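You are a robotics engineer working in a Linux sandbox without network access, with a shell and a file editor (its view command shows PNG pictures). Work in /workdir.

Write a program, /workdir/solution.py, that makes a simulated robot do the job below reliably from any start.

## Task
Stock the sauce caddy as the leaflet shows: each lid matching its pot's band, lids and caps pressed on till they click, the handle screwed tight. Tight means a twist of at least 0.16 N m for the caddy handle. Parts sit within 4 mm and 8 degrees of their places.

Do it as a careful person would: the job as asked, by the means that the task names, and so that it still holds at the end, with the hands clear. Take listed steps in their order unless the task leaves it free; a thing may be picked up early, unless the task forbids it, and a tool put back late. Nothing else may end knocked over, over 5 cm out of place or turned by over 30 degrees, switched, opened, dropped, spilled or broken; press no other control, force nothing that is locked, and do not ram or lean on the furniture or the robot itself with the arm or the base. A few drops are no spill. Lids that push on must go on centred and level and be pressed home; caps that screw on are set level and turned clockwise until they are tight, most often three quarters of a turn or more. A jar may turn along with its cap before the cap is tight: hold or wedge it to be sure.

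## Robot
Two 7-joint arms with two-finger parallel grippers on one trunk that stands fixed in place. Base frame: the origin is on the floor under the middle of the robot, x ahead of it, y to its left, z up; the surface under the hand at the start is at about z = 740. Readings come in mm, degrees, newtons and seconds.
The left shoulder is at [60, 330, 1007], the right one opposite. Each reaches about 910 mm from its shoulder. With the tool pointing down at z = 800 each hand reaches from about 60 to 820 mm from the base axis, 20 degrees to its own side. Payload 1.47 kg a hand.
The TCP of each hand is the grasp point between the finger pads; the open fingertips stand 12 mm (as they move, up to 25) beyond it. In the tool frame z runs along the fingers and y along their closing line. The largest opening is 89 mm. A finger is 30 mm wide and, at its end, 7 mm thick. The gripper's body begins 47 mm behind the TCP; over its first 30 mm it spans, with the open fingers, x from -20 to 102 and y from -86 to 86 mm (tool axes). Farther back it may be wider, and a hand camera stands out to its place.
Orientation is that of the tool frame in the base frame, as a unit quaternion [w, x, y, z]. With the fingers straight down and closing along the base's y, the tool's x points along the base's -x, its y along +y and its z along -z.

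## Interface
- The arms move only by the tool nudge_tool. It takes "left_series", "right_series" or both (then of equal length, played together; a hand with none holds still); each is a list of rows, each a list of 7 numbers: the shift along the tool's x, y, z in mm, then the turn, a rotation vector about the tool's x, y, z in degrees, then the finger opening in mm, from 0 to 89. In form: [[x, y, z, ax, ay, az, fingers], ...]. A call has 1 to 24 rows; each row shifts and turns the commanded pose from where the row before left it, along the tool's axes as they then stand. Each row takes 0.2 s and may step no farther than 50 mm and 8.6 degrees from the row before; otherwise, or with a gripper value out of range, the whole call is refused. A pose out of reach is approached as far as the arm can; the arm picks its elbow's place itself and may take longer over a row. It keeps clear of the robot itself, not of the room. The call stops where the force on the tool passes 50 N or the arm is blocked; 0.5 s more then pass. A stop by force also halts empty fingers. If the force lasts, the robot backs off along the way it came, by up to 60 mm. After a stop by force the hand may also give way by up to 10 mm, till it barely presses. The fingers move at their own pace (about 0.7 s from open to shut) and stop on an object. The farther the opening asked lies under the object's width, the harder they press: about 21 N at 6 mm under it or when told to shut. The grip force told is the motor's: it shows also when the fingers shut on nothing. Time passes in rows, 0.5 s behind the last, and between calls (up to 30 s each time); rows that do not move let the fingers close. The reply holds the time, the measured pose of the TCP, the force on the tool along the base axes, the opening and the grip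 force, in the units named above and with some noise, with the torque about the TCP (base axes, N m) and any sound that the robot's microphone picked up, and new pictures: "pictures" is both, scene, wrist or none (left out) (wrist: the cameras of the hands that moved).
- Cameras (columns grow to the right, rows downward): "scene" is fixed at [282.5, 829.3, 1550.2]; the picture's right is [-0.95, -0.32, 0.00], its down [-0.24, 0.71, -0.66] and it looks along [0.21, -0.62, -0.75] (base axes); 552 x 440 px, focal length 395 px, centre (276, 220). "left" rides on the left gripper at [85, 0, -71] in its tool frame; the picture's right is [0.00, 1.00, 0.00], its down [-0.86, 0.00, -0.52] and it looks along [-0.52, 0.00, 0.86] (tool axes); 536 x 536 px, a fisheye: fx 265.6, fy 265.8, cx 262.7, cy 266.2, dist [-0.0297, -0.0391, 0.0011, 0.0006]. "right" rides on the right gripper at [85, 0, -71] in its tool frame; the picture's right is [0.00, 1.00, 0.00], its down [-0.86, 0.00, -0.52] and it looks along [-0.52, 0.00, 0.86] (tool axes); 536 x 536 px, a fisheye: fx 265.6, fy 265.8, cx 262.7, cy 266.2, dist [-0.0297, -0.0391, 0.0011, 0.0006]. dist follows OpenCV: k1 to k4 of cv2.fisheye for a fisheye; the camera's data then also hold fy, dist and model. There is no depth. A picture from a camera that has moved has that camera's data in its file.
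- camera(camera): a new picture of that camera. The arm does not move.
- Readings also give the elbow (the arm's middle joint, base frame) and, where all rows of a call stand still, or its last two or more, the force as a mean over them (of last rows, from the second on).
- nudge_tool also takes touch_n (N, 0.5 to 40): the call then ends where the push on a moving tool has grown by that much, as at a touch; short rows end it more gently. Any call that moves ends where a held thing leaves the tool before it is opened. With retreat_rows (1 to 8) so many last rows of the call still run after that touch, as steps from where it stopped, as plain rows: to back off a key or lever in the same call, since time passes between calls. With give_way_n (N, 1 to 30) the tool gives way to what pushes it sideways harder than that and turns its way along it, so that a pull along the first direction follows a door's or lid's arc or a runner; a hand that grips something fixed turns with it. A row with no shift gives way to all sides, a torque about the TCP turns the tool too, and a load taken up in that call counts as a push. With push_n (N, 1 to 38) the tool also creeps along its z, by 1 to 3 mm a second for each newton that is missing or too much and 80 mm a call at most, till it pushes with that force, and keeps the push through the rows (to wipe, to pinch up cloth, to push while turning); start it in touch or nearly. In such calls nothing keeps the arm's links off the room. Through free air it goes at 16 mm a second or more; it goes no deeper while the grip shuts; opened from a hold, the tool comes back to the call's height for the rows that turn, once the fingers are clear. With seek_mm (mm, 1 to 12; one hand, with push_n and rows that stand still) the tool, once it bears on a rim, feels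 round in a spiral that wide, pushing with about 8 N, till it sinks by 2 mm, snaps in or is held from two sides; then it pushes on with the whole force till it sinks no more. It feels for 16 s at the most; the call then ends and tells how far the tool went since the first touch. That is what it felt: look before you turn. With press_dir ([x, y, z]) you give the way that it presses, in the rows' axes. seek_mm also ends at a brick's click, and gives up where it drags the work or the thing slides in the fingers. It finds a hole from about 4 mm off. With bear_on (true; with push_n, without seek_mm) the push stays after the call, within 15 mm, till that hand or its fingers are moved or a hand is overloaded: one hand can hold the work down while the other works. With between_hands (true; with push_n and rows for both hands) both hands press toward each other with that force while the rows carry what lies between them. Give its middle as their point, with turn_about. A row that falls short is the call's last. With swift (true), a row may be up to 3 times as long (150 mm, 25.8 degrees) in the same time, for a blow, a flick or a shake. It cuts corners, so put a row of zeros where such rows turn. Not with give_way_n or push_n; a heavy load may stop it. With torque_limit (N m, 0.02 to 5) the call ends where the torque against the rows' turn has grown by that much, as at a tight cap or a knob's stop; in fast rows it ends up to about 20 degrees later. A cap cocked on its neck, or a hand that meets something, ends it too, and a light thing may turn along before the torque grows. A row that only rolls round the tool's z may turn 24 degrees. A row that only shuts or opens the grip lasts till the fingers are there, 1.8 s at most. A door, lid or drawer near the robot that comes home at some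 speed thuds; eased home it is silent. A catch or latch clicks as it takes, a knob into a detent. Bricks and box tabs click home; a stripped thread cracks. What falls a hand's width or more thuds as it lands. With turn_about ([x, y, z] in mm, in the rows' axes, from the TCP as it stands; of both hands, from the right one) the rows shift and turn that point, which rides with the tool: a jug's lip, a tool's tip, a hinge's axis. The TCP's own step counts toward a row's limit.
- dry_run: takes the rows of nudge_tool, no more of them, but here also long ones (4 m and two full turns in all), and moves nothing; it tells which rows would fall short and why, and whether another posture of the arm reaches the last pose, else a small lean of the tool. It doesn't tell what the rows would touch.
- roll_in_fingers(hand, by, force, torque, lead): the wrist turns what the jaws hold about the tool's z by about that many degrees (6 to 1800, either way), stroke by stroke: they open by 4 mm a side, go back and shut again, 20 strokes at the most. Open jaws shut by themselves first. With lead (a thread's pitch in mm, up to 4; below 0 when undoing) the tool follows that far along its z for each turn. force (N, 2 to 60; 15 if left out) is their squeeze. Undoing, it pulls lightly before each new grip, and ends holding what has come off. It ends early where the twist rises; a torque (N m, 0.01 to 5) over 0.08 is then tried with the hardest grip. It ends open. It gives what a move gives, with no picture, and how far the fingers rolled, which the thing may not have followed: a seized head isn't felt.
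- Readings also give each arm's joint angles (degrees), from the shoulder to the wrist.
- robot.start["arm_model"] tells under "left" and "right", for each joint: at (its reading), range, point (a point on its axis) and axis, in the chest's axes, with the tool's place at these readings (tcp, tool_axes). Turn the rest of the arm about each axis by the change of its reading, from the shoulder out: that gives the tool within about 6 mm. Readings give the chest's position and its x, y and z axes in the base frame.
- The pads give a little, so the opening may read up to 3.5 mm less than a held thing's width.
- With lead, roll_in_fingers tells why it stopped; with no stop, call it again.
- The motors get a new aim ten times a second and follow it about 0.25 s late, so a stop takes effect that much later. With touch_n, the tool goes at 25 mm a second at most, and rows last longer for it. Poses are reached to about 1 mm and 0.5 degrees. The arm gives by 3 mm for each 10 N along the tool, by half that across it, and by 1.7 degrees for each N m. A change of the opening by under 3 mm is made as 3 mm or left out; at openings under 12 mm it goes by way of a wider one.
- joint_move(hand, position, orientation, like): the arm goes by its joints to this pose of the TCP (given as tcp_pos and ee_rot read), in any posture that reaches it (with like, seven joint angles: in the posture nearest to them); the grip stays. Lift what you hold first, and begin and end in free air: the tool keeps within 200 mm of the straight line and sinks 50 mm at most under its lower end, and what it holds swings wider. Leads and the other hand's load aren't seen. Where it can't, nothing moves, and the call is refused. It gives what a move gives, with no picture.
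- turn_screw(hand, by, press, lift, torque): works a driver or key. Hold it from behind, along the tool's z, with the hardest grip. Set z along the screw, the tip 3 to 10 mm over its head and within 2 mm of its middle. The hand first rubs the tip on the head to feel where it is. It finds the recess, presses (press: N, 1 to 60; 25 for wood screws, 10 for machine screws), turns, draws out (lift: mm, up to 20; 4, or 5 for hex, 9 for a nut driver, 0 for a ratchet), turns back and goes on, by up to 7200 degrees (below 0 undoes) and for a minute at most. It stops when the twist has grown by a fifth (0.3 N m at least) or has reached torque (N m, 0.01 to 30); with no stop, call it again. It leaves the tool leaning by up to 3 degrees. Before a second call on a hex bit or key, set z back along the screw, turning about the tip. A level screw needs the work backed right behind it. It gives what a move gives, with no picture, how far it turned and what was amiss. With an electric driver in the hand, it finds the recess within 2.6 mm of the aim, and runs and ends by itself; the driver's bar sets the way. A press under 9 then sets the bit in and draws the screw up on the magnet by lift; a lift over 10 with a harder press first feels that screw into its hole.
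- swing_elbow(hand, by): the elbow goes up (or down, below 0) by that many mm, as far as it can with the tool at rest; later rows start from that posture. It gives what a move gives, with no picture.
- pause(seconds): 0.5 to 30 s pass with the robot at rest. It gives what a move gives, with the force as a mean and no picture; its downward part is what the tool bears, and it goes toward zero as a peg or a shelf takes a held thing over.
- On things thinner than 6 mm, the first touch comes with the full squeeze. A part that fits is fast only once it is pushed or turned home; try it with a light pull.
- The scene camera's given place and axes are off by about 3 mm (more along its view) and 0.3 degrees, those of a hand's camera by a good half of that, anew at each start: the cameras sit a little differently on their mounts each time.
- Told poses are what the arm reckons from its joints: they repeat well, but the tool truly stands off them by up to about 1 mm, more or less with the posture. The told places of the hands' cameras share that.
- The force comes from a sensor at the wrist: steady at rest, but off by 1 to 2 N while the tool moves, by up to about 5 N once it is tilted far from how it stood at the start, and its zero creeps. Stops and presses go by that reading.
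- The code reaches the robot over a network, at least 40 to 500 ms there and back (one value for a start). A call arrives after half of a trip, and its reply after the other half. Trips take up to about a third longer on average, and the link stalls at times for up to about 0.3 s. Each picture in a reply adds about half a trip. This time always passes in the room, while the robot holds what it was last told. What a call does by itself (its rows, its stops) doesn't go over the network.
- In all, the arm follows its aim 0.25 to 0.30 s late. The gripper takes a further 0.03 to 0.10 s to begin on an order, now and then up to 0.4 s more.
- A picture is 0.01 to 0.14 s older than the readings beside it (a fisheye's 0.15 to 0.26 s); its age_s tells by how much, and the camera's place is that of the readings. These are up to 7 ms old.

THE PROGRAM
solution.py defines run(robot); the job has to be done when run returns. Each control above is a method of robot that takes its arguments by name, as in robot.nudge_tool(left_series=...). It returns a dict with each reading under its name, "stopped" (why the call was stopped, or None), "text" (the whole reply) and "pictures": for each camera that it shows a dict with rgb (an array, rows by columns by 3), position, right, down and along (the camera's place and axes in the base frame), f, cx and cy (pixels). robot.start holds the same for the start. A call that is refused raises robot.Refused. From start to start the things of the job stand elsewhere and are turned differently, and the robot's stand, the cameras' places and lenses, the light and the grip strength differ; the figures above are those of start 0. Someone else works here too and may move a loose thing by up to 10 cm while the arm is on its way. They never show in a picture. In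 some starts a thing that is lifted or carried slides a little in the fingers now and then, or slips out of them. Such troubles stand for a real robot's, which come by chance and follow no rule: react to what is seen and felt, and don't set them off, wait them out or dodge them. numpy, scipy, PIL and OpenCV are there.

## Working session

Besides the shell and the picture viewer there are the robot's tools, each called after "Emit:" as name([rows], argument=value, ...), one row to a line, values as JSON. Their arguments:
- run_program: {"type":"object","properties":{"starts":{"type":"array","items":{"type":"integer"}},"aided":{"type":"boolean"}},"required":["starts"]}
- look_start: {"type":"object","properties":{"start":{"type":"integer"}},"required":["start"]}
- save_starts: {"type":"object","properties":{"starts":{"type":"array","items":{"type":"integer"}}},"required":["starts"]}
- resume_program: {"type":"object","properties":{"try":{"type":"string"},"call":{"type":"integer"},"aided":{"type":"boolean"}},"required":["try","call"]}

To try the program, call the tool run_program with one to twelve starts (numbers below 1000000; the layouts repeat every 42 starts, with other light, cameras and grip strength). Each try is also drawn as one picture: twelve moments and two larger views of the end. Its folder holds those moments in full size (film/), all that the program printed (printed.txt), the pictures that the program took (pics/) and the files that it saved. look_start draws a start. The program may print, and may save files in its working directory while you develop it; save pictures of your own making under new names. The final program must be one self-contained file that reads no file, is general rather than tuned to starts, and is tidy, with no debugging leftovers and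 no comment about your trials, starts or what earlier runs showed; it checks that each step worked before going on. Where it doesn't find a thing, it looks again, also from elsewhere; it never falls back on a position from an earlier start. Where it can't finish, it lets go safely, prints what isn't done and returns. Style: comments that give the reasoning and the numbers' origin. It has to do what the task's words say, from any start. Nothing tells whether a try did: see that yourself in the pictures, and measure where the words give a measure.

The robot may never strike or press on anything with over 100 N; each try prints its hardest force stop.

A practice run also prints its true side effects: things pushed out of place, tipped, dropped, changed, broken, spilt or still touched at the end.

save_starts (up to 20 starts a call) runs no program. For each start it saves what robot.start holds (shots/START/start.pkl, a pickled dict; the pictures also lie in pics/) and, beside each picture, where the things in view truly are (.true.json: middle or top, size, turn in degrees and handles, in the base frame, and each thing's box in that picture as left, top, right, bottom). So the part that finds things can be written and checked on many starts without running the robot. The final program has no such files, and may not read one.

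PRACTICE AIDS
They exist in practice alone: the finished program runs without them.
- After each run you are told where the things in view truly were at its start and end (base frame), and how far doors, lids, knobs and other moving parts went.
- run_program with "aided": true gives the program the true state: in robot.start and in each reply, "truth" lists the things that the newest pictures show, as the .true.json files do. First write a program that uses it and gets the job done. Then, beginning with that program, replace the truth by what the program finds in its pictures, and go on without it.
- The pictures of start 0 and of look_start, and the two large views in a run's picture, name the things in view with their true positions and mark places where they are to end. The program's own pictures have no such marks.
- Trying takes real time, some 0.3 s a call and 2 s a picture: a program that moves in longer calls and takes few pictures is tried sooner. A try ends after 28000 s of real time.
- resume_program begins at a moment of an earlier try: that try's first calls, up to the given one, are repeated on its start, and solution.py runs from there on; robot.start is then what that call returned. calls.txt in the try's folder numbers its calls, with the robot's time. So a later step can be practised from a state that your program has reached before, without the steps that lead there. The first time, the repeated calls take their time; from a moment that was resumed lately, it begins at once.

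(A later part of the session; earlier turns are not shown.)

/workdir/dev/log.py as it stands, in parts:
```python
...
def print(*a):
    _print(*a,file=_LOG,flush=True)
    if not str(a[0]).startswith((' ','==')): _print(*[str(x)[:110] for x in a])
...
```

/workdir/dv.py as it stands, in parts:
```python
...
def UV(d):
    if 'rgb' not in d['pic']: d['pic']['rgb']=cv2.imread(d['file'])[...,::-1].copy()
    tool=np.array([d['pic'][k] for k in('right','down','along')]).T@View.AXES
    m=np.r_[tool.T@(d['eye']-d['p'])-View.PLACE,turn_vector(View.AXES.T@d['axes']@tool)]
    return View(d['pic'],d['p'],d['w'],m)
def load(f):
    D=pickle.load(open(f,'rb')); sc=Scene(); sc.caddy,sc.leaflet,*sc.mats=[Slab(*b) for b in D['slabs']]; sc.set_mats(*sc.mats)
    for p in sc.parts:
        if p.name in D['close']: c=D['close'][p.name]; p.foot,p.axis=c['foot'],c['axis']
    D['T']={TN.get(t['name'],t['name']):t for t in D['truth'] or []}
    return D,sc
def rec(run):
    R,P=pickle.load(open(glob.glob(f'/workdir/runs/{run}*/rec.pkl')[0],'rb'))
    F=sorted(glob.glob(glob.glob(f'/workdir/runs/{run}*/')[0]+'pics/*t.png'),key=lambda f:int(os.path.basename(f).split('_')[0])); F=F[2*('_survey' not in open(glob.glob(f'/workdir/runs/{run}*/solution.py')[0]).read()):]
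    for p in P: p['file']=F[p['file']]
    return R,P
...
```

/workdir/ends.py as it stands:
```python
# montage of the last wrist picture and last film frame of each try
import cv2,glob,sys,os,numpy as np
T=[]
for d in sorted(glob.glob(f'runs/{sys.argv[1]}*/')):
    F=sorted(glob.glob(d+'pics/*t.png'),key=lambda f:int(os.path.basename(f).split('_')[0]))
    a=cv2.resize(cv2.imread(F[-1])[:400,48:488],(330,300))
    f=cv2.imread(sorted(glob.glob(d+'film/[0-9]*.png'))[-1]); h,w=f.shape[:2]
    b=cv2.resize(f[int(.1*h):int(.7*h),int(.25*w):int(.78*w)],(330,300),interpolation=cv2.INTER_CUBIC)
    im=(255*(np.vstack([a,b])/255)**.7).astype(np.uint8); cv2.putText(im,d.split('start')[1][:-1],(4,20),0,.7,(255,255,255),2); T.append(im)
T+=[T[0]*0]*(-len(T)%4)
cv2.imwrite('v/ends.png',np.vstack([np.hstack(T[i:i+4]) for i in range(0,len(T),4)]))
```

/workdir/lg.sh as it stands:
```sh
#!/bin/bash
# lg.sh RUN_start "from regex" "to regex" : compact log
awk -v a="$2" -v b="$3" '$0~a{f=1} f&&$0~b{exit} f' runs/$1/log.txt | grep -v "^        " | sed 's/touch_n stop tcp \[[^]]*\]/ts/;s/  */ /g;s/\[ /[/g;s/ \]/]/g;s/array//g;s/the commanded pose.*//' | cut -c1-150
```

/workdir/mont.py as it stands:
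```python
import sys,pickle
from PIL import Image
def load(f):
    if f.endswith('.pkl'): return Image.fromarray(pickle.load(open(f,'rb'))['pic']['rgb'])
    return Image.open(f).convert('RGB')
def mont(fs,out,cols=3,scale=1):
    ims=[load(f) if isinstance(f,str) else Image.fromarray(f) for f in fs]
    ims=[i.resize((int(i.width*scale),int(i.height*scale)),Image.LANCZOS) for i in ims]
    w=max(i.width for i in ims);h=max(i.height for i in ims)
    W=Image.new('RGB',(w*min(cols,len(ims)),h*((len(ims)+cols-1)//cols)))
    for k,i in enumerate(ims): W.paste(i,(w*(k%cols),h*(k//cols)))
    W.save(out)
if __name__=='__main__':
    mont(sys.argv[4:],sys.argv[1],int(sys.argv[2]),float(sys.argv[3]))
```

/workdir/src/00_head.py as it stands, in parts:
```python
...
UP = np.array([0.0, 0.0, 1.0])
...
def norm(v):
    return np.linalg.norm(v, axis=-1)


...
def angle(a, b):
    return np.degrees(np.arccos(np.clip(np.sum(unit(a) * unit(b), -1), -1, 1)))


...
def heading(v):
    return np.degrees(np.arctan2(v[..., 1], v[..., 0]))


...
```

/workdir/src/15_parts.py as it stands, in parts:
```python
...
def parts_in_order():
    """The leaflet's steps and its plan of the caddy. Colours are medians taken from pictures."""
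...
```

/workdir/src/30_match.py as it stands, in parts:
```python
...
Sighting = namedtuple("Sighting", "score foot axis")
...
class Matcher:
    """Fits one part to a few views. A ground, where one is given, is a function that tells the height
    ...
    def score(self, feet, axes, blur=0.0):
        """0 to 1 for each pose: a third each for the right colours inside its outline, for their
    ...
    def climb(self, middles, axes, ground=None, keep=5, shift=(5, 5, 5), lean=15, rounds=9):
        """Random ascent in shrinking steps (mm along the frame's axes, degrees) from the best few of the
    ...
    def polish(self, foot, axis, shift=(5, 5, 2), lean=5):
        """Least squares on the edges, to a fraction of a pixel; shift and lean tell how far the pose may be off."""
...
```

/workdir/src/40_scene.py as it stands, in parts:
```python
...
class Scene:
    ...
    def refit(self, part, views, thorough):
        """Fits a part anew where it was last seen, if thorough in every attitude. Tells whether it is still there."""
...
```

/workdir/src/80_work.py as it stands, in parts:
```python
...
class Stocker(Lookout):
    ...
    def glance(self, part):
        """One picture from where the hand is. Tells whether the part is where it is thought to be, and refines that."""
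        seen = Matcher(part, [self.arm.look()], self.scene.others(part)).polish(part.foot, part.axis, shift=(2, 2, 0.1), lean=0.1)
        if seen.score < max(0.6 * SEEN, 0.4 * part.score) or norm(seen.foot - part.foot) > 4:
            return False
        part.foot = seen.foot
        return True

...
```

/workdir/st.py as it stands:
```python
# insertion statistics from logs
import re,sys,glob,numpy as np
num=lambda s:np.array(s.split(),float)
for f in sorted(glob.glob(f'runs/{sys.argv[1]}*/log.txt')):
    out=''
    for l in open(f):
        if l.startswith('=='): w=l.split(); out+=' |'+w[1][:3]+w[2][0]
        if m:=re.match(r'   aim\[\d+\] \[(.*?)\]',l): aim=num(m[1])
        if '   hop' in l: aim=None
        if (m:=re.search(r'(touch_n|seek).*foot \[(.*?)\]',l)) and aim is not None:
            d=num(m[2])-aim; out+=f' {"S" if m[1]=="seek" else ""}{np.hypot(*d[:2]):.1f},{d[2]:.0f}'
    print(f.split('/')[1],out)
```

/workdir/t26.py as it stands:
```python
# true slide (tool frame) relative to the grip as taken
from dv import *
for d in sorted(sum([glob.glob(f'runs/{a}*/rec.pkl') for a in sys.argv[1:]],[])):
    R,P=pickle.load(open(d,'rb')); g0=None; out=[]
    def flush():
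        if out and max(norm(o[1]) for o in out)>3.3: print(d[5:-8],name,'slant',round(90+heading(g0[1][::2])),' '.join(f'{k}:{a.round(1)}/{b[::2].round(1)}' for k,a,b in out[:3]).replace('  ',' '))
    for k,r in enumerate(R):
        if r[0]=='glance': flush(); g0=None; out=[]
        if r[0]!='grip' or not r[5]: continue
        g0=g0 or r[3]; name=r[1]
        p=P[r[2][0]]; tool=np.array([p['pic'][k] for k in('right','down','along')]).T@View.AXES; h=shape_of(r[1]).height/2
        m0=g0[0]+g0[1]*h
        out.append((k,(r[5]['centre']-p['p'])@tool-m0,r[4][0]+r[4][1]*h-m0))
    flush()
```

Emit:
run_program(starts=[98,109,115,116,119,108,90], aided=true)

```text
start 98: the program ran to its end; ended at 1534 s after 792 calls; force stops 0; side effects: none; picture: runs/028_start98/film.png
truly, at the start (base frame, mm): sauce caddy middle [528.0, 30.0, 760.0], turned -90.0 degrees; carrot pot middle [385.0, 340.0, 773.0], turned -90.0 degrees; celery pot middle [463.0, 458.0, 773.0], turned 114.0 degrees; onion pot middle [383.0, -355.0, 773.0], turned -91.0 degrees; garlic pot middle [465.0, -197.0, 773.0], turned -91.0 degrees; tomato pot middle [463.0, 260.0, 773.0], turned -90.0 degrees; walnut pot middle [327.0, -289.0, 769.0], turned 5.0 degrees; oil cruet middle [689.0, 332.0, 787.0], turned 124.0 degrees; vinegar cruet middle [743.0, -343.0, 760.0], turned 91.0 degrees; small salt shaker middle [534.0, 347.0, 783.0], turned -103.0 degrees; small pepper shaker middle [526.0, -237.0, 783.0], turned -97.0 degrees; orange pot lid middle [463.0, 340.0, 756.0], turned -90.0 degrees; green pot lid middle [357.0, 206.0, 752.0], turned 127.0 degrees; white pot lid middle [463.0, -277.0, 756.0], turned -91.0 degrees; yellow pot lid middle [350.0, -168.0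, 754.0], turned -59.0 degrees; red pot lid middle [372.0, 469.0, 755.0], turned -174.0 degrees
truly, at the end (base frame, mm): sauce caddy middle [528.0, 31.0, 760.0], turned -90.0 degrees; carrot pot middle [458.0, 142.0, 771.0], turned -120.0 degrees; celery pot middle [458.0, 67.0, 771.0], turned 55.0 degrees; onion pot middle [458.0, -6.0, 771.0], turned -32.0 degrees; garlic pot middle [458.0, -81.0, 771.0], turned -62.0 degrees; tomato pot middle [532.0, 141.0, 771.0], turned -90.0 degrees; walnut pot middle [532.0, -80.0, 771.0], turned 35.0 degrees; oil cruet middle [604.0, 141.0, 795.0], turned 108.0 degrees; vinegar cruet middle [604.0, -80.0, 795.0], turned 178.0 degrees; small salt shaker middle [603.0, 75.0, 781.0], turned -118.0 degrees; small pepper shaker middle [603.0, -14.0, 781.0], turned -82.0 degrees; orange pot lid middle [458.0, 142.0, 792.0], turned 179.0 degrees; green pot lid middle [458.0, 67.0, 792.0], turned -174.0 degrees; white pot lid middle [458.0, -6.0, 792.0], turned -47.0 degrees; yellow pot lid middle [458.0, -81.0, 792.0], turned -178.0 degrees; red pot lid middle [532.0, 141.0, 792.0], turned 81.0 degrees
carrot lid: it was moved
The caddy is stocked.
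END 792 1938.9148972034454 169.218807086

start 109: the program ran to its end; ended at 1748 s after 790 calls; force stops 0; side effects: none; picture: runs/028_start109/film.png
truly, at the start (base frame, mm): sauce caddy middle [488.0, 104.0, 760.0], turned -15.0 degrees; carrot pot middle [436.0, 323.0, 773.0], turned -109.0 degrees; celery pot middle [463.0, 520.0, 773.0], turned -90.0 degrees; onion pot middle [330.0, -318.0, 768.0], turned 37.0 degrees; garlic pot middle [549.0, -303.0, 773.0], turned 20.0 degrees; tomato pot middle [532.0, 349.0, 773.0], turned -81.0 degrees; walnut pot middle [329.0, -185.0, 769.0], turned -64.0 degrees; oil cruet middle [645.0, 362.0, 797.0], turned 92.0 degrees; vinegar cruet middle [731.0, -202.0, 760.0], turned -89.0 degrees; small salt shaker middle [347.0, 440.0, 783.0], turned 132.0 degrees; small pepper shaker middle [543.0, -220.0, 783.0], turned -90.0 degrees; orange pot lid middle [463.0, 440.0, 756.0], turned -90.0 degrees; green pot lid middle [348.0, 318.0, 752.0], turned 6.0 degrees; white pot lid middle [463.0, -180.0, 756.0], turned -90.0 degrees; yellow pot lid middle [385.0, -100.0, 756.0], turned -90.0 degrees; red pot lid middle [349.0, 530.0, 756.0], turned -29.0 degrees
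truly, at the end (base frame, mm): sauce caddy middle [488.0, 104.0, 760.0], turned -15.0 degrees; carrot pot middle [363.0, 64.0, 771.0], turned -139.0 degrees; celery pot middle [435.0, 45.0, 771.0], turned -135.0 degrees; onion pot middle [506.0, 26.0, 771.0], turned 49.0 degrees; garlic pot middle [577.0, 8.0, 771.0], turned 19.0 degrees; tomato pot middle [382.0, 135.0, 771.0], turned -111.0 degrees; walnut pot middle [596.0, 79.0, 771.0], turned -28.0 degrees; oil cruet middle [401.0, 204.0, 795.0], turned 47.0 degrees; vinegar cruet middle [615.0, 148.0, 795.0], turned 144.0 degrees; small salt shaker middle [464.0, 188.0, 781.0], turned 118.0 degrees; small pepper shaker middle [551.0, 165.0, 781.0], turned -44.0 degrees; orange pot lid middle [363.0, 64.0, 792.0], turned -135.0 degrees; green pot lid middle [435.0, 45.0, 792.0], turned -69.0 degrees; white pot lid middle [506.0, 26.0, 792.0], turned -81.0 degrees; yellow pot lid middle [577.0, 8.0, 792.0], turned -75.0 degrees; red pot lid middle [382.0, 135.0, 792.0], turned -74.0 degrees
onion pot: it was moved
The caddy is stocked.
END 790 2105.2424976825714 163.649274015

start 115: the program ran to its end; ended at 1359 s after 690 calls; force stops 0; side effects: none; picture: runs/028_start115/film.png
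truly, at the start (base frame, mm): sauce caddy middle [491.0, 90.0, 760.0], turned -88.0 degrees; carrot pot middle [335.0, 390.0, 773.0], turned -90.0 degrees; celery pot middle [443.0, 560.0, 764.0], turned 1.0 degrees; onion pot middle [278.0, -308.0, 769.0], turned -114.0 degrees; garlic pot middle [417.0, -150.0, 773.0], turned -91.0 degrees; tomato pot middle [413.0, 310.0, 773.0], turned -90.0 degrees; walnut pot middle [338.0, -229.0, 773.0], turned -91.0 degrees; oil cruet middle [546.0, 291.0, 797.0], turned 119.0 degrees; vinegar cruet middle [523.0, -353.0, 797.0], turned -16.0 degrees; small salt shaker middle [502.0, 447.0, 783.0], turned -147.0 degrees; small pepper shaker middle [488.0, -264.0, 783.0], turned 22.0 degrees; orange pot lid middle [413.0, 390.0, 756.0], turned -90.0 degrees; green pot lid middle [317.0, 275.0, 756.0], turned 27.0 degrees; white pot lid middle [416.0, -230.0, 756.0], turned -91.0 degrees; yellow pot lid middle [298.0, -138.0, 756.0], turned -79.0 degrees; red pot lid middle [338.0, 513.0, 756.0], turned -117.0 degrees
truly, at the end (base frame, mm): sauce caddy middle [492.0, 90.0, 760.0], turned -88.0 degrees; carrot pot middle [419.0, 199.0, 771.0], turned -105.0 degrees; celery pot middle [421.0, 125.0, 771.0], turned 33.0 degrees; onion pot middle [423.0, 52.0, 771.0], turned -86.0 degrees; garlic pot middle [425.0, -23.0, 771.0], turned -91.0 degrees; tomato pot middle [493.0, 201.0, 771.0], turned -120.0 degrees; walnut pot middle [499.0, -20.0, 771.0], turned -61.0 degrees; oil cruet middle [564.0, 203.0, 795.0], turned 119.0 degrees; vinegar cruet middle [571.0, -18.0, 795.0], turned -1.0 degrees; small salt shaker middle [565.0, 137.0, 781.0], turned -163.0 degrees; small pepper shaker middle [569.0, 47.0, 781.0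], turned 37.0 degrees; orange pot lid middle [419.0, 199.0, 792.0], turned -90.0 degrees; green pot lid middle [421.0, 125.0, 792.0], turned 12.0 degrees; white pot lid middle [423.0, 52.0, 792.0], turned -76.0 degrees; yellow pot lid middle [425.0, -23.0, 792.0], turned -79.0 degrees; red pot lid middle [493.0, 201.0, 792.0], turned -147.0 degrees
The caddy is stocked.
END 689 1631.0580170154572 122.283944853

start 116: the program ran to its end; ended at 1470 s after 731 calls; force stops 0; side effects: none; picture: runs/028_start116/film.png
truly, at the start (base frame, mm): sauce caddy middle [480.0, 156.0, 760.0], turned -170.0 degrees; carrot pot middle [306.0, 437.0, 773.0], turned 4.0 degrees; celery pot middle [480.0, 579.0, 769.0], turned -37.0 degrees; onion pot middle [318.0, -296.0, 773.0], turned -57.0 degrees; garlic pot middle [413.0, -100.0, 773.0], turned -90.0 degrees; tomato pot middle [414.0, 338.0, 773.0], turned -1.0 degrees; walnut pot middle [312.0, -209.0, 773.0], turned 129.0 degrees; oil cruet middle [591.0, 454.0, 797.0], turned -24.0 degrees; vinegar cruet middle [634.0, -216.0, 787.0], turned 91.0 degrees; small salt shaker middle [493.0, 480.0, 783.0], turned -90.0 degrees; small pepper shaker middle [489.0, -233.0, 783.0], turned 147.0 degrees; orange pot lid middle [441.0, 412.0, 756.0], turned 109.0 degrees; green pot lid middle [316.0, 345.0, 756.0], turned -173.0 degrees; white pot lid middle [414.0, -205.0, 756.0], turned 137.0 degrees; yellow pot lid middle [329.0, -62.0, 756.0], turned -89.0 degrees; red pot lid middle [335.0, 520.0, 756.0], turned -90.0 degrees
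truly, at the end (base frame, mm): sauce caddy middle [480.0, 156.0, 760.0], turned -170.0 degrees; carrot pot middle [577.0, 246.0, 771.0], turned -26.0 degrees; celery pot middle [504.0, 232.0, 771.0], turned -143.0 degrees; onion pot middle [431.0, 220.0, 771.0], turned -12.0 degrees; garlic pot middle [359.0, 206.0, 771.0], turned -60.0 degrees; tomato pot middle [591.0, 172.0, 771.0], turned -15.0 degrees; walnut pot middle [371.0, 133.0, 771.0], turned -171.0 degrees; oil cruet middle [603.0, 102.0, 795.0], turned -84.0 degrees; vinegar cruet middle [385.0, 62.0, 795.0], turned 151.0 degrees; small salt shaker middle [538.0, 90.0, 781.0], turned -119.0 degrees; small pepper shaker middle [449.0, 75.0, 781.0], turned 162.0 degrees; orange pot lid middle [577.0, 246.0, 792.0], turned 94.0 degrees; green pot lid middle [504.0, 232.0, 792.0], turned -173.0 degrees; white pot lid middle [431.0, 220.0, 792.0], turned -179.0 degrees; yellow pot lid middle [359.0, 206.0, 792.0], turned -74.0 degrees; red pot lid middle [591.0, 172.0, 792.0], turned -135.0 degrees
walnut pot: it was moved
The caddy is stocked.
END 731 1827.6564877033234 138.555730802

start 119: the program ran to its end; ended at 1443 s after 727 calls; force stops 0; side effects: none; picture: runs/028_start119/film.png
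truly, at the start (base frame, mm): sauce caddy middle [441.0, 28.0, 760.0], turned -93.0 degrees; carrot pot middle [285.0, 340.0, 773.0], turned -90.0 degrees; celery pot middle [363.0, 420.0, 773.0], turned -90.0 degrees; onion pot middle [250.0, -451.0, 765.0], turned -173.0 degrees; garlic pot middle [363.0, -200.0, 773.0], turned -90.0 degrees; tomato pot middle [252.0, 431.0, 773.0], turned 114.0 degrees; walnut pot middle [275.0, -248.0, 773.0], turned -152.0 degrees; oil cruet middle [600.0, 252.0, 787.0], turned 57.0 degrees; vinegar cruet middle [509.0, -213.0, 797.0], turned 57.0 degrees; small salt shaker middle [442.0, 293.0, 783.0], turned 178.0 degrees; small pepper shaker middle [438.0, -280.0, 783.0], turned 164.0 degrees; orange pot lid middle [363.0, 340.0, 756.0], turned -90.0 degrees; green pot lid middle [294.0, 267.0, 756.0], turned -84.0 degrees; white pot lid middle [363.0, -280.0, 756.0], turned -90.0 degrees; yellow pot lid middle [244.0, -154.0, 752.0], turned -34.0 degrees; red pot lid middle [441.0, 367.0, 756.0], turned 163.0 degrees
truly, at the end (base frame, mm): sauce caddy middle [441.0, 28.0, 760.0], turned -93.0 degrees; carrot pot middle [378.0, 142.0, 771.0], turned -104.0 degrees; celery pot middle [373.0, 68.0, 771.0], turned -140.0 degrees; onion pot middle [368.0, -5.0, 771.0], turned -8.0 degrees; garlic pot middle [364.0, -80.0, 771.0], turned -78.0 degrees; walnut pot middle [438.0, -84.0, 771.0], turned -121.0 degrees; oil cruet middle [523.0, 135.0, 795.0], turned 72.0 degrees; vinegar cruet middle [510.0, -87.0, 795.0], turned 57.0 degrees; small salt shaker middle [519.0, 68.0, 781.0], turned 160.0 degrees; small pepper shaker middle [513.0, -21.0, 781.0], turned -167.0 degrees; orange pot lid middle [378.0, 142.0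, 792.0], turned -105.0 degrees; green pot lid middle [373.0, 68.0, 792.0], turned -99.0 degrees; white pot lid middle [368.0, -5.0, 792.0], turned -60.0 degrees; yellow pot lid middle [364.0, -80.0, 792.0], turned -124.0 degrees; red pot lid middle [451.0, 138.0, 792.0], turned 88.0 degrees; brown pot lid middle [438.0, -84.0, 792.0], turned -108.0 degrees
The caddy is stocked.
END 727 1774.2712523937225 126.525467659

start 108: the program ran to its end; ended at 1507 s after 683 calls; force stops 0; side effects: none; picture: runs/028_start108/film.png
truly, at the start (base frame, mm): sauce caddy middle [402.0, 17.0, 760.0], turned -10.0 degrees; carrot pot middle [264.0, 323.0, 773.0], turned -70.0 degrees; celery pot middle [450.0, 369.0, 773.0], turned 47.0 degrees; onion pot middle [285.0, -360.0, 773.0], turned -90.0 degrees; garlic pot middle [363.0, -200.0, 773.0], turned -90.0 degrees; tomato pot middle [363.0, 260.0, 773.0], turned -90.0 degrees; walnut pot middle [285.0, -280.0, 773.0], turned -90.0 degrees; oil cruet middle [604.0, 450.0, 787.0], turned 168.0 degrees; vinegar cruet middle [461.0, -262.0, 797.0], turned -93.0 degrees; small salt shaker middle [450.0, 289.0, 783.0], turned -85.0 degrees; small pepper shaker middle [441.0, -391.0, 783.0], turned -119.0 degrees; orange pot lid middle [363.0, 340.0, 756.0], turned -90.0 degrees; green pot lid middle [265.0, 220.0, 754.0], turned 125.0 degrees; white pot lid middle [363.0, -280.0, 756.0], turned -90.0 degrees; yellow pot lid middle [241.0, -200.0, 756.0], turned -33.0 degrees; red pot lid middle [263.0, 458.0, 754.0], turned 16.0 degrees
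truly, at the end (base frame, mm): sauce caddy middle [402.0, 17.0, 760.0], turned -10.0 degrees; carrot pot middle [281.0, -33.0, 771.0], turned -86.0 degrees; celery pot middle [354.0, -46.0, 771.0], turned -28.0 degrees; onion pot middle [427.0, -60.0, 771.0], turned -46.0 degrees; garlic pot middle [500.0, -74.0, 771.0], turned 2.0 degrees; tomato pot middle [294.0, 40.0, 771.0], turned -135.0 degrees; walnut pot middle [513.0, 0.0, 771.0], turned -90.0 degrees; oil cruet middle [306.0, 110.0, 795.0], turned 77.0 degrees; vinegar cruet middle [525.0, 72.0, 795.0], turned -34.0 degrees; small salt shaker middle [371.0, 99.0, 781.0], turned -129.0 degrees; small pepper shaker middle [459.0, 84.0, 781.0], turned -44.0 degrees; orange pot lid middle [281.0, -33.0, 792.0], turned -165.0 degrees; green pot lid middle [354.0, -46.0, 792.0], turned -173.0 degrees; white pot lid middle [427.0, -60.0, 792.0], turned -105.0 degrees; yellow pot lid middle [500.0, -74.0, 792.0], turned -1.0 degrees; red pot lid middle [294.0, 40.0, 792.0], turned -149.0 degrees
garlic pot: it was moved
The caddy is stocked.
END 683 1849.4682953357697 125.052399603

start 90: the program ran to its end; ended at 1266 s after 679 calls; force stops 0; side effects: none; picture: runs/028_start90/film.png
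truly, at the start (base frame, mm): sauce caddy middle [531.0, 194.0, 760.0], turned 175.0 degrees; carrot pot middle [399.0, 494.0, 773.0], turned 86.0 degrees; celery pot middle [388.0, 415.0, 773.0], turned -9.0 degrees; onion pot middle [432.0, -227.0, 773.0], turned -70.0 degrees; garlic pot middle [587.0, -174.0, 773.0], turned -64.0 degrees; tomato pot middle [584.0, 388.0, 773.0], turned 35.0 degrees; walnut pot middle [504.0, -42.0, 773.0], turned -75.0 degrees; oil cruet middle [735.0, 562.0, 787.0], turned -111.0 degrees; vinegar cruet middle [752.0, -131.0, 787.0], turned -6.0 degrees; small salt shaker middle [579.0, 489.0, 783.0], turned -105.0 degrees; small pepper shaker middle [591.0, -95.0, 783.0], turned -167.0 degrees; orange pot lid middle [504.0, 484.0, 756.0], turned -93.0 degrees; green pot lid middle [493.0, 373.0, 756.0], turned -29.0 degrees; white pot lid middle [595.0, -258.0, 755.0], turned -64.0 degrees; yellow pot lid middle [407.0, -41.0, 756.0], turned 114.0 degrees; red pot lid middle [429.0, 579.0, 756.0], turned 36.0 degrees
truly, at the end (base frame, mm): sauce caddy middle [532.0, 194.0, 760.0], turned 175.0 degrees; carrot pot middle [650.0, 255.0, 771.0], turned 71.0 degrees; celery pot middle [575.0, 261.0, 771.0], turned -53.0 degrees; onion pot middle [502.0, 268.0, 771.0], turned -9.0 degrees; garlic pot middle [429.0, 275.0, 771.0], turned -49.0 degrees; tomato pot middle [643.0, 181.0, 771.0], turned -11.0 degrees; walnut pot middle [422.0, 200.0, 771.0], turned -105.0 degrees; oil cruet middle [636.0, 109.0, 795.0], turned -170.0 degrees; vinegar cruet middle [415.0, 130.0, 795.0], turned 20.0 degrees; small salt shaker middle [570.0, 115.0, 781.0], turned -134.0 degrees; small pepper shaker middle [481.0, 123.0, 781.0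], turned -166.0 degrees; orange pot lid middle [650.0, 255.0, 792.0], turned -93.0 degrees; green pot lid middle [575.0, 261.0, 792.0], turned -29.0 degrees; white pot lid middle [502.0, 268.0, 792.0], turned 69.0 degrees; yellow pot lid middle [429.0, 275.0, 792.0], turned 139.0 degrees; red pot lid middle [643.0, 181.0, 792.0], turned 21.0 degrees
The caddy is stocked.
END 678 1604.7357535362244 119.359669254
```

```bash
cd /workdir; python3 ends.py 028; python3 st.py 028 | sed 's/ |[a-z]* [0-9.]*,-\?[0-3]\b//g'; grep -h "STOP\|DRAG\|NOHOP\|left out\|thud" runs/02[78]*/log.txt | grep -v "torque asked\|left the tool" | cut -c1-100; for d in runs/02[78]*; do echo $d $(grep -c "refit.*False" $d/log.txt) $(grep -c "glance.*False" $d/log.txt) $(grep -c snap $d/log.txt); done | tr '\n' ';'
```

```text
028_start108  |garp |peps 0.6,13 0.7,-0
028_start109  |onip |vinc 0.1,13 0.3,13 1.1,14 1.2,14 2.5,12 2.4,12 2.3,12 2.8,12 1.4,14 3.8,11 3.8,11 4.9,-0
028_start115  |oilc 0.4,12 0.4,-0 |vinc 0.6,12 0.3,-0
028_start116  |walp |vinc 1.3,12 1.2,12 1.3,13 1.4,13 1.5,13 1.4,13 1.1,12 1.0,0
028_start119  |oilc 0.8,13 0.6,12 1.9,14 0.9,13 0.9,13 1.3,13 1.4,13 1.2,13 1.1,13 0.1,12 0.9,-0
028_start90  |peps 0.2,13 0.3,0
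028_start98  |carl
      heard thud # 309
   NOHOP[180]
   NOHOP[185]
runs/027_start102 0 1 8;runs/027_start104 1 1 8;runs/027_start113 0 1 8;runs/027_start117 0 0 8;runs/027_start121 1 0 8;runs/027_start124 0 1 8;runs/027_start135 1 0 8;runs/028_start108 0 1 8;runs/028_start109 1 1 8;runs/028_start115 0 0 8;runs/028_start116 0 1 8;runs/028_start119 0 0 8;runs/028_start90 0 0 8;runs/028_start98 1 1 8;
```

View /workdir/v/ends.png

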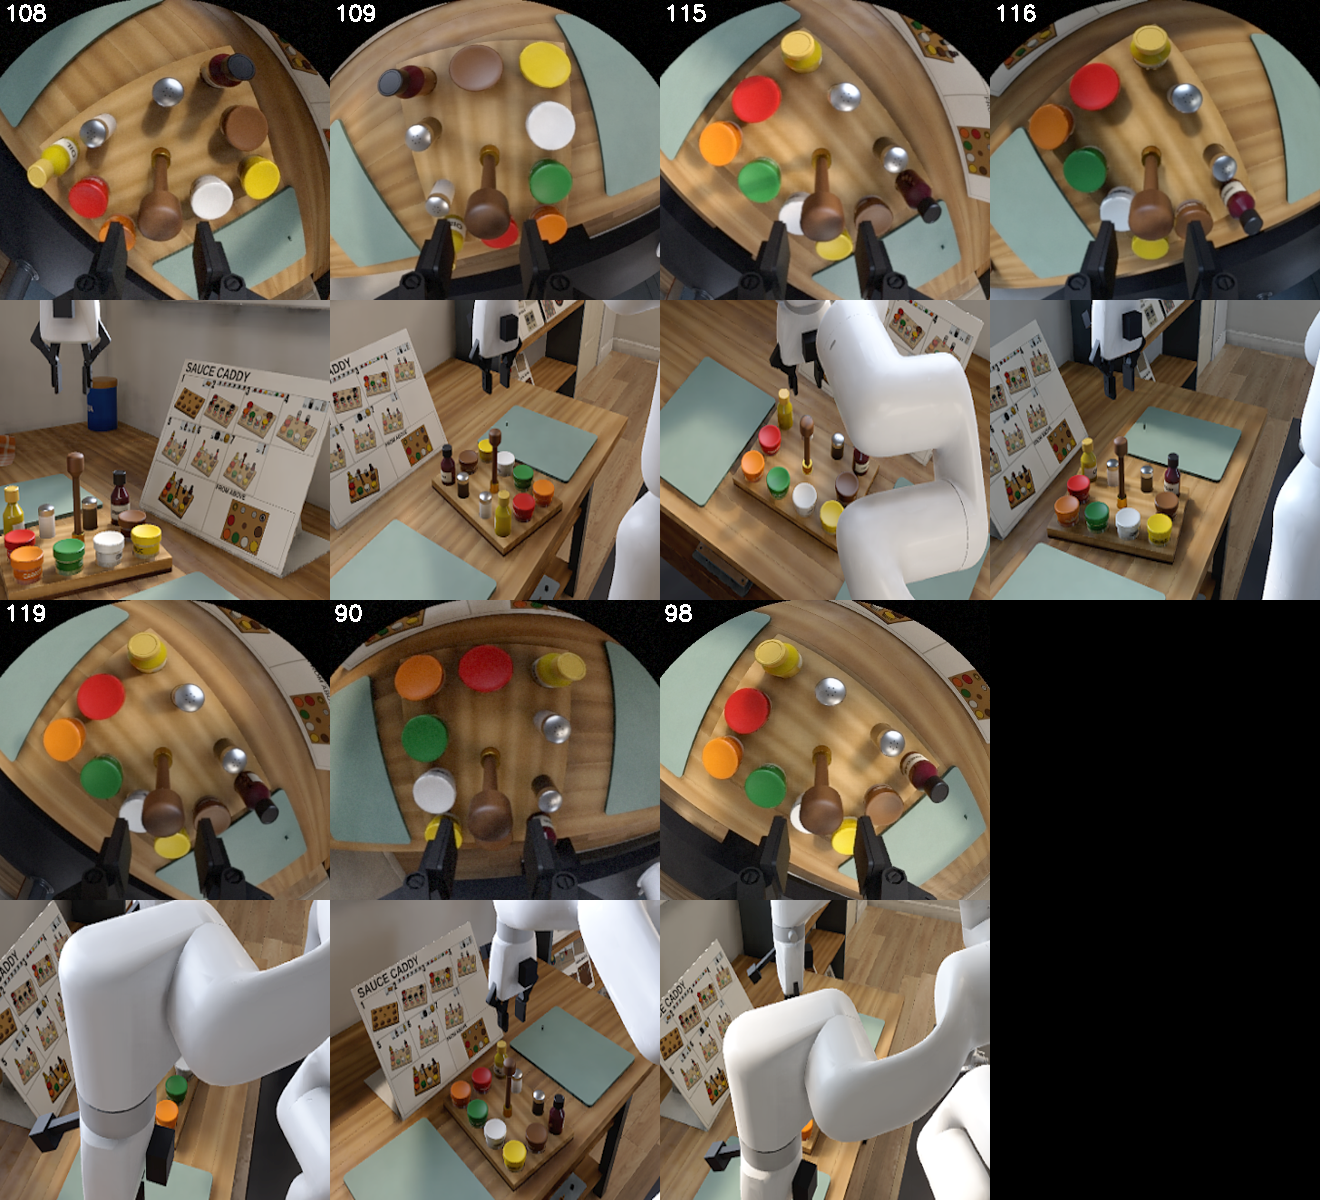

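```bash
cd /workdir && for r in 028_start109 027_start121; do ./lg.sh $r "== vinegar cruet" "== oil cap" | grep -v "touch_n tcp" | tac | awk '{print} /refit/{exit}' | tac | cut -c1-120 | head -12; echo; done; ./lg.sh 028_start119 "== oil cruet" "== vinegar cruet" | tail -n +5 | cut -c1-90; grep -B1 -A3 NOHOP runs/028*/log.txt | cut -c1-170
```

```text
 refit[149] vinegar cruet True 0.33->0.41 foot [541.4 -212.6 769.6] tilt 90 moved 2.3 err [0.3 -0.2 -0.] ttilt 90
 hop left slant -36 w 39 foot [29.2 0. 55.8] lean 54->36 to None
 glance[151] True [-0.9 0.9 -0.] err [-0.6 0.8 -0.] ttilt 90
 picked [28.9 -0. 55.9] -35.9 w 39.2
 grip[152] d [-4.1 -0.1 5.4] da [2.9 0.3 -2.] [-2. -2.5 -1.8]
 aim[153] [614.9 147. 748.] d [0.5 -0.2 0.] 
 grip[154] d [0.5 0.2 0.1] da [-0.3 -0.1 0.2] [-1.3 -2.8 -1.9]
 aim[155] [614.9 146.9 748.] d [0. -0. 0.] 
 ts foot [615. 147. 761.3] F [-0.4 1.2 1.] T [-7. -11. 12.] w 39.2
 ts foot [614.8 147.2 761.3] F [-0.5 0.9 0.8] T [-8. -8. 10.] w 39.2
 ts foot [614.6 148. 761.5] F [-0.1 1.1 0.4] T [-10. -6. 10.] w 39.2
 ts foot [614.6 148.1 761.5] F [-0.4 1.1 0.6] T [-8. -4. 9.] w 39.2

 refit[159] vinegar cruet True 0.30->0.40 foot [302.4 -101. 769.6] tilt 89 moved 2.4 err [1.4 0.5 0.7] ttilt 90
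 hop left slant -36 w 39 foot [29.2 0. 55.8] lean 53->36 to None
 glance[161] True [0.6 0.5 -0.] err [2.1 1. 0.7] ttilt 90
 picked [28.9 0. 55.8] -36.3 w 39.3
 grip[162] d [-0.7 0.2 0.3] da [0.6 -0.1 -0.4] [0.6 -1.7 2.7]
 aim[163] [420.7 25.8 748.] d [-0.1 0.1 0.] 
 grip[164] d [-2.8 -0.2 6.9] da [3.8 0.2 -2.5] [-1.1 0.9 -0.8]
 aim[165] [420.9 25.7 748.] d [0.2 -0. 0.] 
 ts foot [420.4 25.1 762.] F [-0.7 0.5 0.4] T [-11. -9. -2.] w 39.3
 ts foot [420.1 23.9 762.3] F [-0.7 0.5 0.3] T [-10. -8. -2.] w 39.3
 ts foot [421.6 25.4 762.2] F [-0.7 0.5 0.3] T [-6. -10. -1.] w 39.3
 ts foot [419.4 26.8 760.5] F [-1.2 1.2 0.1] T [-7. -9. -3.] w 39.3

 touch_n tcp [600.5 251.6 797.] foot None F [-0.4 0. 0.2] T [1. -7. 0.] w 50.8
 picked [0.1 0. 57.1] -0.1 w 39.1
 grip[135] d [-1.2 0.2 0.1] da [1.3 -0.3 0.] [0.2 0.2 -0.1]
 aim[136] [522.3 134.2 748.] d [0.3 0. 0.] 
 grip[137] d [-0.1 -0.2 0.2] da [0.3 0.1 0.] [-0. -0.4 -0.7]
 aim[138] [522.2 134.3 748.] d [-0.1 0.1 0.] 
 ts foot [522.8 133.8 760.8] F [-0.9 0.3 -0.6] T [-3. -3. 0.] w 39.1
 ts foot [522.6 133.9 760.5] F [-0.8 0.5 -0.3] T [0. 0. 1.] w 39.1
 ts foot [523.7 133.1 762.2] F [-1. 0.2 -0.5] T [-2. -8. 0.] w 39.1
 ts foot [522.9 134.9 760.9] F [-0.6 0.2 -1.] T [-2. 0. 0.] w 39.1
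 ts foot [522.8 135. 760.7] F [-0.5 0.3 -0.5] T [2. 1. 0.] w 39.1
 ts foot [522.9 133.2 761.1] F [-0.5 0.1 -0.2] T [9. -4. 0.] w 39.1
 ts foot [522.9 133.1 761.1] F [-0.2 0.3 -0.3] T [5. -2. 0.] w 39.1
 ts foot [523.1 133.5 761.3] F [-0.6 -0.3 -0.7] T [4. -1. 0.] w 39.1
 ts foot [523. 133.6 761.1] F [-0.9 0.4 -0.5] T [1. 0. 0.] w 39.1
 ts foot [522.2 134.4 759.9] F [-0.8 -0.2 -1.5] T [5. -4. 0.] w 39.1
 ts foot [523. 133.9 747.8] F [-0.6 0.1 0.] T [-1. 2. 0.] w 39.1
 glance[139] True [1.1 -0.4 0.] err [0.4 -0.1 0.] ttilt 0
```

```bash
cd /workdir && sed 's/max(norm(o\[1\]) for o in out)>3.3/abs(90+heading(g0[1][::2]))>30/' t26.py > t28.py && python3 t28.py 021 022 023 024 026 027 028 | sed 's/_start/_/'
```

```text
021_42 vinegar cruet slant 108 140:[0. 0.2 0.6]/[ 0.1 -0.1]
021_42 vinegar cruet slant -36 144:[ 0.5 -0.4 0.6]/[-0.7 -0. ] 146:[ 0.5 -0.3 0.9]/[-0.3 -0. ]
021_44 tomato pot slant 270 43:[ 1.4 -0.5 0. ]/[ 0.4 -0.5]
021_44 tomato pot slant -36 47:[0.3 0.5 1.2]/[-0.3 0.6] 49:[-0.6 0.1 1.5]/[-0.6 1. ]
021_50 onion pot slant -36 23:[0.5 0.1 1. ]/[0. 0.2] 25:[-0.3 -0.3 0.5]/[0.2 0.3]
021_50 tomato pot slant -90 45:[1. 0.4 1.1]/[-0.1 0.4]
021_50 tomato pot slant -36 49:[0.1 0.2 1.4]/[-0.4 0.3] 51:[ 0.4 -0.3 0.5]/[-0.7 0.7]
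021_50 oil cruet slant 108 139:[ 0.7 -0.1 0.5]/[-0.1 -0. ]
021_50 oil cruet slant -36 143:[-0.1 -0.4 2. ]/[-0.6 -0.3] 145:[-0.4 0.3 1.1]/[-0.8 -0.5]
021_50 vinegar cruet slant 90 152:[ 2.2 -0.3 0.6]/[2.1 2.1]
021_50 vinegar cruet slant -36 156:[0.9 0.4 0.9]/[-2.3 2.9] 158:[ 2.5 -0.1 3.6]/[0.3 6.4] 160:[2.1 0.4 3.1]/[0.9 6.6]
021_50 vinegar cruet slant -36 165:[ 0.2 -0.6 0.9]/[-1.7 3.4] 167:[-0.1 -0.3 1.1]/[-1.2 3.4]
022_105 celery pot slant -36 16:[0.2 0.1 0.9]/[-0.3 0. ] 18:[0.5 0.5 1.1]/[-0.3 0. ]
022_105 salt shaker slant -36 119:[0.2 0. 1.8]/[-0.1 0.1] 121:[0.9 0.1 1.7]/[-0.2 -0.1]
022_120 pepper shaker slant -36 126:[0.1 0.3 1.1]/[-0.1 0. ] 128:[0.6 0.1 1.3]/[-0.5 -0. ]
022_85 tomato pot slant -55 41:[ 1.2 -0.8 0.8]/[0.2 0.3]
022_85 vinegar cruet slant 90 150:[1. 0.4 1. ]/[-0.  0.8]
022_85 vinegar cruet slant -36 154:[ 1. -0.5 0.2]/[-0.6 -0.4] 156:[ 0.4 -0.8 0. ]/[-0.6 -0.6]
022_92 onion pot slant -36 27:[0.4 0.8 1.1]/[-0.1 0.3] 29:[ 0.4 -0.4 0.8]/[-0.  0.5]
022_92 oil cruet slant 108 135:[ 1.3 -1.  1.7]/[-0.2 -0.1]
022_92 oil cruet slant -36 139:[-0.5 0.8 1. ]/[0.2 0.1] 141:[-0.4 0.9 0.3]/[-2. -0.2]
022_92 vinegar cruet slant 90 148:[ 0.9 0.3 -0.3]/[ 0.3 -0.1]
022_92 vinegar cruet slant -36 152:[-2.5 -0.9 -1.7]/[-0.4 -0.2] 154:[-2.4 -1.1 -1.4]/[-0.5 -0.6]
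022_95 oil cruet slant 72 133:[-0.6 0.4 1. ]/[-0.3 0.2]
022_95 oil cruet slant -36 137:[ 0.5 0.2 -0. ]/[-0.6 -0.3] 139:[ 0.4 0. -0. ]/[-0.9 -0.5]
023_106 oil cruet slant 235 133:[ 2.2 -0.5 0.6]/[0.7 0.2]
023_106 oil cruet slant -36 137:[0.5 0.1 0.8]/[-0.6 -0.4]
023_106 oil cruet slant -36 142:[ 0.6 -0.3 0.4]/[-0.5 -0.3]
023_106 oil cruet slant -36 147:[ 0.2 -0.7 -0. ]/[0.4 0.3]
023_106 oil cruet slant -36 152:[0.5 0.3 1.3]/[-0.7 -0.4]
023_106 oil cruet slant -36 157:[0.4 0.2 0.5]/[-0.6 -0.4]
023_106 oil cruet slant -36 162:[ 0.7 -0.1 0.5]/[-0.7 -0.4]
023_112 vinegar cruet slant -36 152:[ 0. -0.5 0.6]/[-0.7 -0.5] 154:[0.1 0.2 0.1]/[-0.8 -0.7]
023_122 oil cruet slant -36 133:[-0.7 0.2 0.3]/[-2.9 2.3] 135:[-0.2 0.3 0.6]/[-2.8 2.4]
023_122 vinegar cruet slant -55 142:[ 1.8 -0.1 1.3]/[1.1 3.6]
023_123 pepper shaker slant 55 124:[-0.2 1.2 1.7]/[-2.8 9.9]
023_99 vinegar cruet slant 90 140:[-0.7 0.2 1. ]/[-0. -0.]
023_99 vinegar cruet slant -36 144:[-0.3 -0.6 0.5]/[-0.8 -0.4] 146:[-0.2 -0.4 0.4]/[-0.6 -0.5]
024_106 oil cruet slant 108 142:[-0.3 -0.7 1.1]/[0.4 0.4]
024_106 oil cruet slant -36 146:[0.4 0.9 1.1]/[ 0.1 -0. ] 148:[0.7 0.4 0.7]/[-0.5 -0.4]
024_112 vinegar cruet slant -36 142:[1.2 0.1 2.1]/[-0.1 -0.1] 144:[1.1 0.1 1.2]/[0.4 3.6]
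024_87 oil cruet slant 55 135:[-0.9 -0.3 -0.3]/[-0.4 -0.3]
024_96 oil cruet slant 108 137:[0.5 0. 1.1]/[0.3 0.5]
024_96 oil cruet slant -36 141:[ 0.3 -0.3 -0.2]/[-0.5 -0.4] 143:[ 0.8 -0.1 0.2]/[-0.7 -0.5]
026_101 oil cruet slant 108 12:[-0.2 -0.3 -0.1]/[ 0.1 -0.2]
026_101 oil cruet slant -36 16:[2.6 0.5 5.5]/[2.6 0.1] 18:[2.4 0. 6.1]/[2.8 0.1] 20:[2.3 0.3 6.2]/[2.3 0.1]
027_102 tomato pot slant 270 43:[ 0.9 -0.2 0.5]/[0.2 0.4]
027_102 tomato pot slant -36 47:[ 0.2 -0.3 1. ]/[-0.  0.1] 49:[0.1 0.1 1.1]/[-0.2 0.2]
027_104 oil cruet slant 108 139:[-0.5 -0.5 1.3]/[-0.2 2.5]
027_104 oil cruet slant -36 143:[-0.4 -0.5 0.2]/[-2.5 2.3] 145:[ 0.1 -0.1 0.2]/[-2.6 2.2]
027_117 salt shaker slant -36 115:[-0.8 0.1 0.3]/[-0.3 -0.4] 117:[-0.3 0.5 0.6]/[-0.7 -0.7]
027_121 celery pot slant -36 24:[1.2 0.3 2.4]/[-0.2 5.8] 26:[ 1.3 -0.2 1.8]/[0. 5.7]
027_121 vinegar cruet slant 90 158:[-1.3 0.2 -0.1]/[-0.4 -0.2]
027_121 vinegar cruet slant -36 162:[ 0.1 -0.7 3.1]/[-0.2 -0. ] 164:[ 0.7 -0.  3.4]/[0. 4.8]
027_124 vinegar cruet slant -36 154:[-1.1 -0.4 1. ]/[-0.7 -0.3] 156:[-0.3 -1.4 0.7]/[-0.6 -0.5]
027_135 walnut pot slant -36 53:[ 0.3 1.2 -0.6]/[-0.2 -0.1] 55:[ 0.7 0.3 -0.8]/[-0.3 0. ]
028_109 vinegar cruet slant 90 148:[1.3 0.1 3. ]/[0.6 5.1]
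028_109 vinegar cruet slant -36 152:[-0.2 -0.2 0.4]/[-1.7 3.8] 154:[ 0.1 -0.8 0.8]/[-1.4 4. ]
028_115 celery pot slant -36 14:[-0.9 -0.4 0.1]/[-0.8 -0.1] 16:[-0.8 0.2 -0.5]/[-1.1 0.1]
028_119 onion pot slant 55 23:[-2.3 -0.3 1.2]/[-0.3 -0.2]
028_98 vinegar cruet slant 90 148:[ 0.7 -0.3 0.8]/[ 0.6 -0.1]
028_98 vinegar cruet slant -36 152:[-0.6 -0.4 0.5]/[-3.3 2.4] 154:[-0.9 -0.9 0.7]/[-3.2 2.3]
```

```bash
cd /workdir && cat > t29.py <<'E'
# evaluates check_grip variants on recorded grips with truth -> t29_N.pkl
from dv import *
PP={p.name:p for p in parts_in_order()}
def v0(m,f,a,T,p):
    kept=m.polish(f,a,shift=(.5,.5,.5),lean=1); h=p.shape.height/2
    _,foot,axis=m.climb((f+a*h)[None],a[None],shift=(5,0,5),lean=0 if p.base else 6,rounds=20)[0]
    slid=m.polish(foot,axis,shift=(2,.3,2),lean=1)
    return slid if slid.score>kept.score+.06+.005*angle(slid.axis,a) else kept
def mk(doubt,lean,sh,xd):
  def v1(m,f,a,T,p):
    best=m.polish(f,a,shift=(sh,)*3,lean=lean); least=best.score+doubt
    for way,extra in ((UP,0),(T[:,0],xd)):
        F=f+np.arange(-9,9.1,.5)[:,None]*way; s=m.score(F,np.tile(a,(len(F),1)),.3)
        slid=m.polish(F[s.argmax()],a,shift=(sh,)*3,lean=lean)
        if slid.score>least+extra: best,least=slid,slid.score
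    return best
  return v1
VS=[lambda m,f,a,T,p:Sighting(0,f,a),v0,mk(.04,1,.5,.01),mk(.04,.3,.3,.01)]
out=[]
for d in sorted(glob.glob('runs/02[234678]*/rec.pkl'))[int(sys.argv[1])::2]:
    R,P=rec(d[5:-8]); G=None
    for k,r in enumerate(R):
        if r[0]=='glance': G=None
        if r[0]!='grip': continue
        G=G or [r[3][:2]]*len(VS); p=PP[r[1]]; v=UV(P[r[2][0]]); del P[r[2][0]]['pic']['rgb']; T=Rotation.from_matrix(v.tool).as_matrix(); E=[]
        p.foot,p.axis=v.tcp+T@G[0][0],T@G[0][1]; m=Matcher(p,[v],frame=T); t=r[5] if r[1]!='walnut lid' else None
        for i,V in enumerate(VS):
            s,f,a=V(m,v.tcp+T@G[i][0],T@G[i][1],T,p); G[i]=((f-v.tcp)@T,a@T)
            e=f+a*p.shape.height/2-(t['centre'] if t else p.middle); E.append([norm(e[:2]),e[2],angle(a,p.axis),s])
        out.append((d[5:-8],k,r[1],round(90+heading(G[0][1][::2])),t and t['tilt']-angle(p.axis,UP),np.array(E)))
    pickle.dump(out,open(f't29_{sys.argv[1]}.pkl','wb'))
E
sed -i 's/; del P\[r\[2\]\[0\]\]\[.pic.\]\[.rgb.\]//' t29.py; (timeout 570 python3 t29.py 0 & timeout 570 python3 t29.py 1; wait); cat > t30.py <<'E'
import pickle,numpy as np
np.set_printoptions(precision=1,suppress=True,linewidth=200)
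O=sum([pickle.load(open(f't29_{i}.pkl','rb')) for i in(0,1)],[]); T=[o for o in O if o[4] is not None]; E=np.array([o[5] for o in T]); print(len(O),len(T))
print('horiz rms*10',10*np.sqrt((E[...,0]**2).mean(0)),'>2.3:',(E[...,0]>2.3).sum(0),'z>3.5',(abs(E[...,1])>3.5).sum(0),'tilt>2.5',(E[...,2]>2.5).sum(0))
print('true tilt',[(o[0][9:],o[1],o[2],round(o[4])) for o in T if abs(o[4])>2.5])
for o in O:
    e=o[5]
    if e[2:,0].max()>2.3 or abs(e[2:,1]).max()>3.5: print(o[0][1:3],o[0][9:],*o[1:4],'' if o[4] is not None else 'notruth','h',e[:,0],'z',e[:,1])
E
python3 t30.py
```

```text
1317 989
horiz rms*10 [9.  9.8 9.  9.1] >2.3: [ 8 25 10  7] z>3.5 [21  6  4  4] tilt>2.5 [ 0 16  3  0]
true tilt [('95', 97, 'tomato lid', 3), ('106', 81, 'onion lid', 4), ('101', 24, 'oil cruet', -8), ('104', 25, 'onion pot', 3), ('115', 23, 'onion pot', 4), ('115', 25, 'onion pot', 4), ('92', 135, 'oil cruet', -4)]
24 106 38 garlic pot 0  h [2.  2.4 2.4 2.2] z [-0.6  0.1  0.1 -0.1]
24 106 81 onion lid 0  h [2.8 3.8 3.2 3. ] z [-1.8  2.5  1.6  1.8]
24 106 83 onion lid 0  h [2.5 3.6 2.9 2.8] z [-2.1  2.   1.1  1.5]
24 106 135 pepper shaker 12  h [2.1 2.4 2.4 2.3] z [0.2 0.9 0.9 0.6]
24 106 173 vinegar cap 144 notruth h [0.  1.8 0.9 2.1] z [ 0.  -4.8 -9.  -3.2]
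26 101 16 oil cruet -36  h [1.2 3.3 1.2 1.2] z [6.  4.5 3.6 3.5]
26 101 18 oil cruet -36  h [1.4 3.7 1.6 1.5] z [6.4 4.7 3.8 3.8]
26 101 20 oil cruet -36  h [1.5 3.5 1.2 1.4] z [6.4 5.1 4.1 4. ]
26 101 22 oil cruet -36  h [0.9 3.5 0.4 0.5] z [ 6.2 -0.1  4.   4.1]
26 101 24 oil cruet -36  h [6.3 0.6 4.3 4.6] z [ 1.  -3.7  0.2  0.3]
27 117 61 carrot lid 0  h [2.9 2.4 2.4 2.5] z [0.3 0.5 0.5 0.6]
28 98 94 garlic lid 0  h [2.2 0.6 0.8 2.5] z [-1.6  0.4 -0.8 -1.4]
22 92 135 oil cruet 108  h [2.  2.3 2.3 2.2] z [1.2 1.2 1.2 1.2]
22 92 152 vinegar cruet -36  h [1.4 2.4 2.8 2.7] z [-2.8 -0.9 -0.5 -0.4]
22 92 154 vinegar cruet -36  h [1.5 2.2 2.9 2.7] z [-2.6 -0.8 -0.3 -0.2]
23 106 205 vinegar cap -36 notruth h [0.  1.8 0.8 0.4] z [  0.  -14.4  -5.6  -0.8]
24 101 227 vinegar cruet 24  h [0.8 1.1 2.6 0.8] z [ 2.  -0.9  3.2  1.8]
24 87 175 handle -55 notruth h [0.  4.  3.9 3.5] z [0.  3.6 4.3 4.7]
27 113 177 handle 55 notruth h [0.  0.4 0.3 0.3] z [0.  4.  3.9 3.8]
27 135 170 handle 55 notruth h [0.  0.3 0.3 0.2] z [ 0.  -0.1  3.6  3.5]
```

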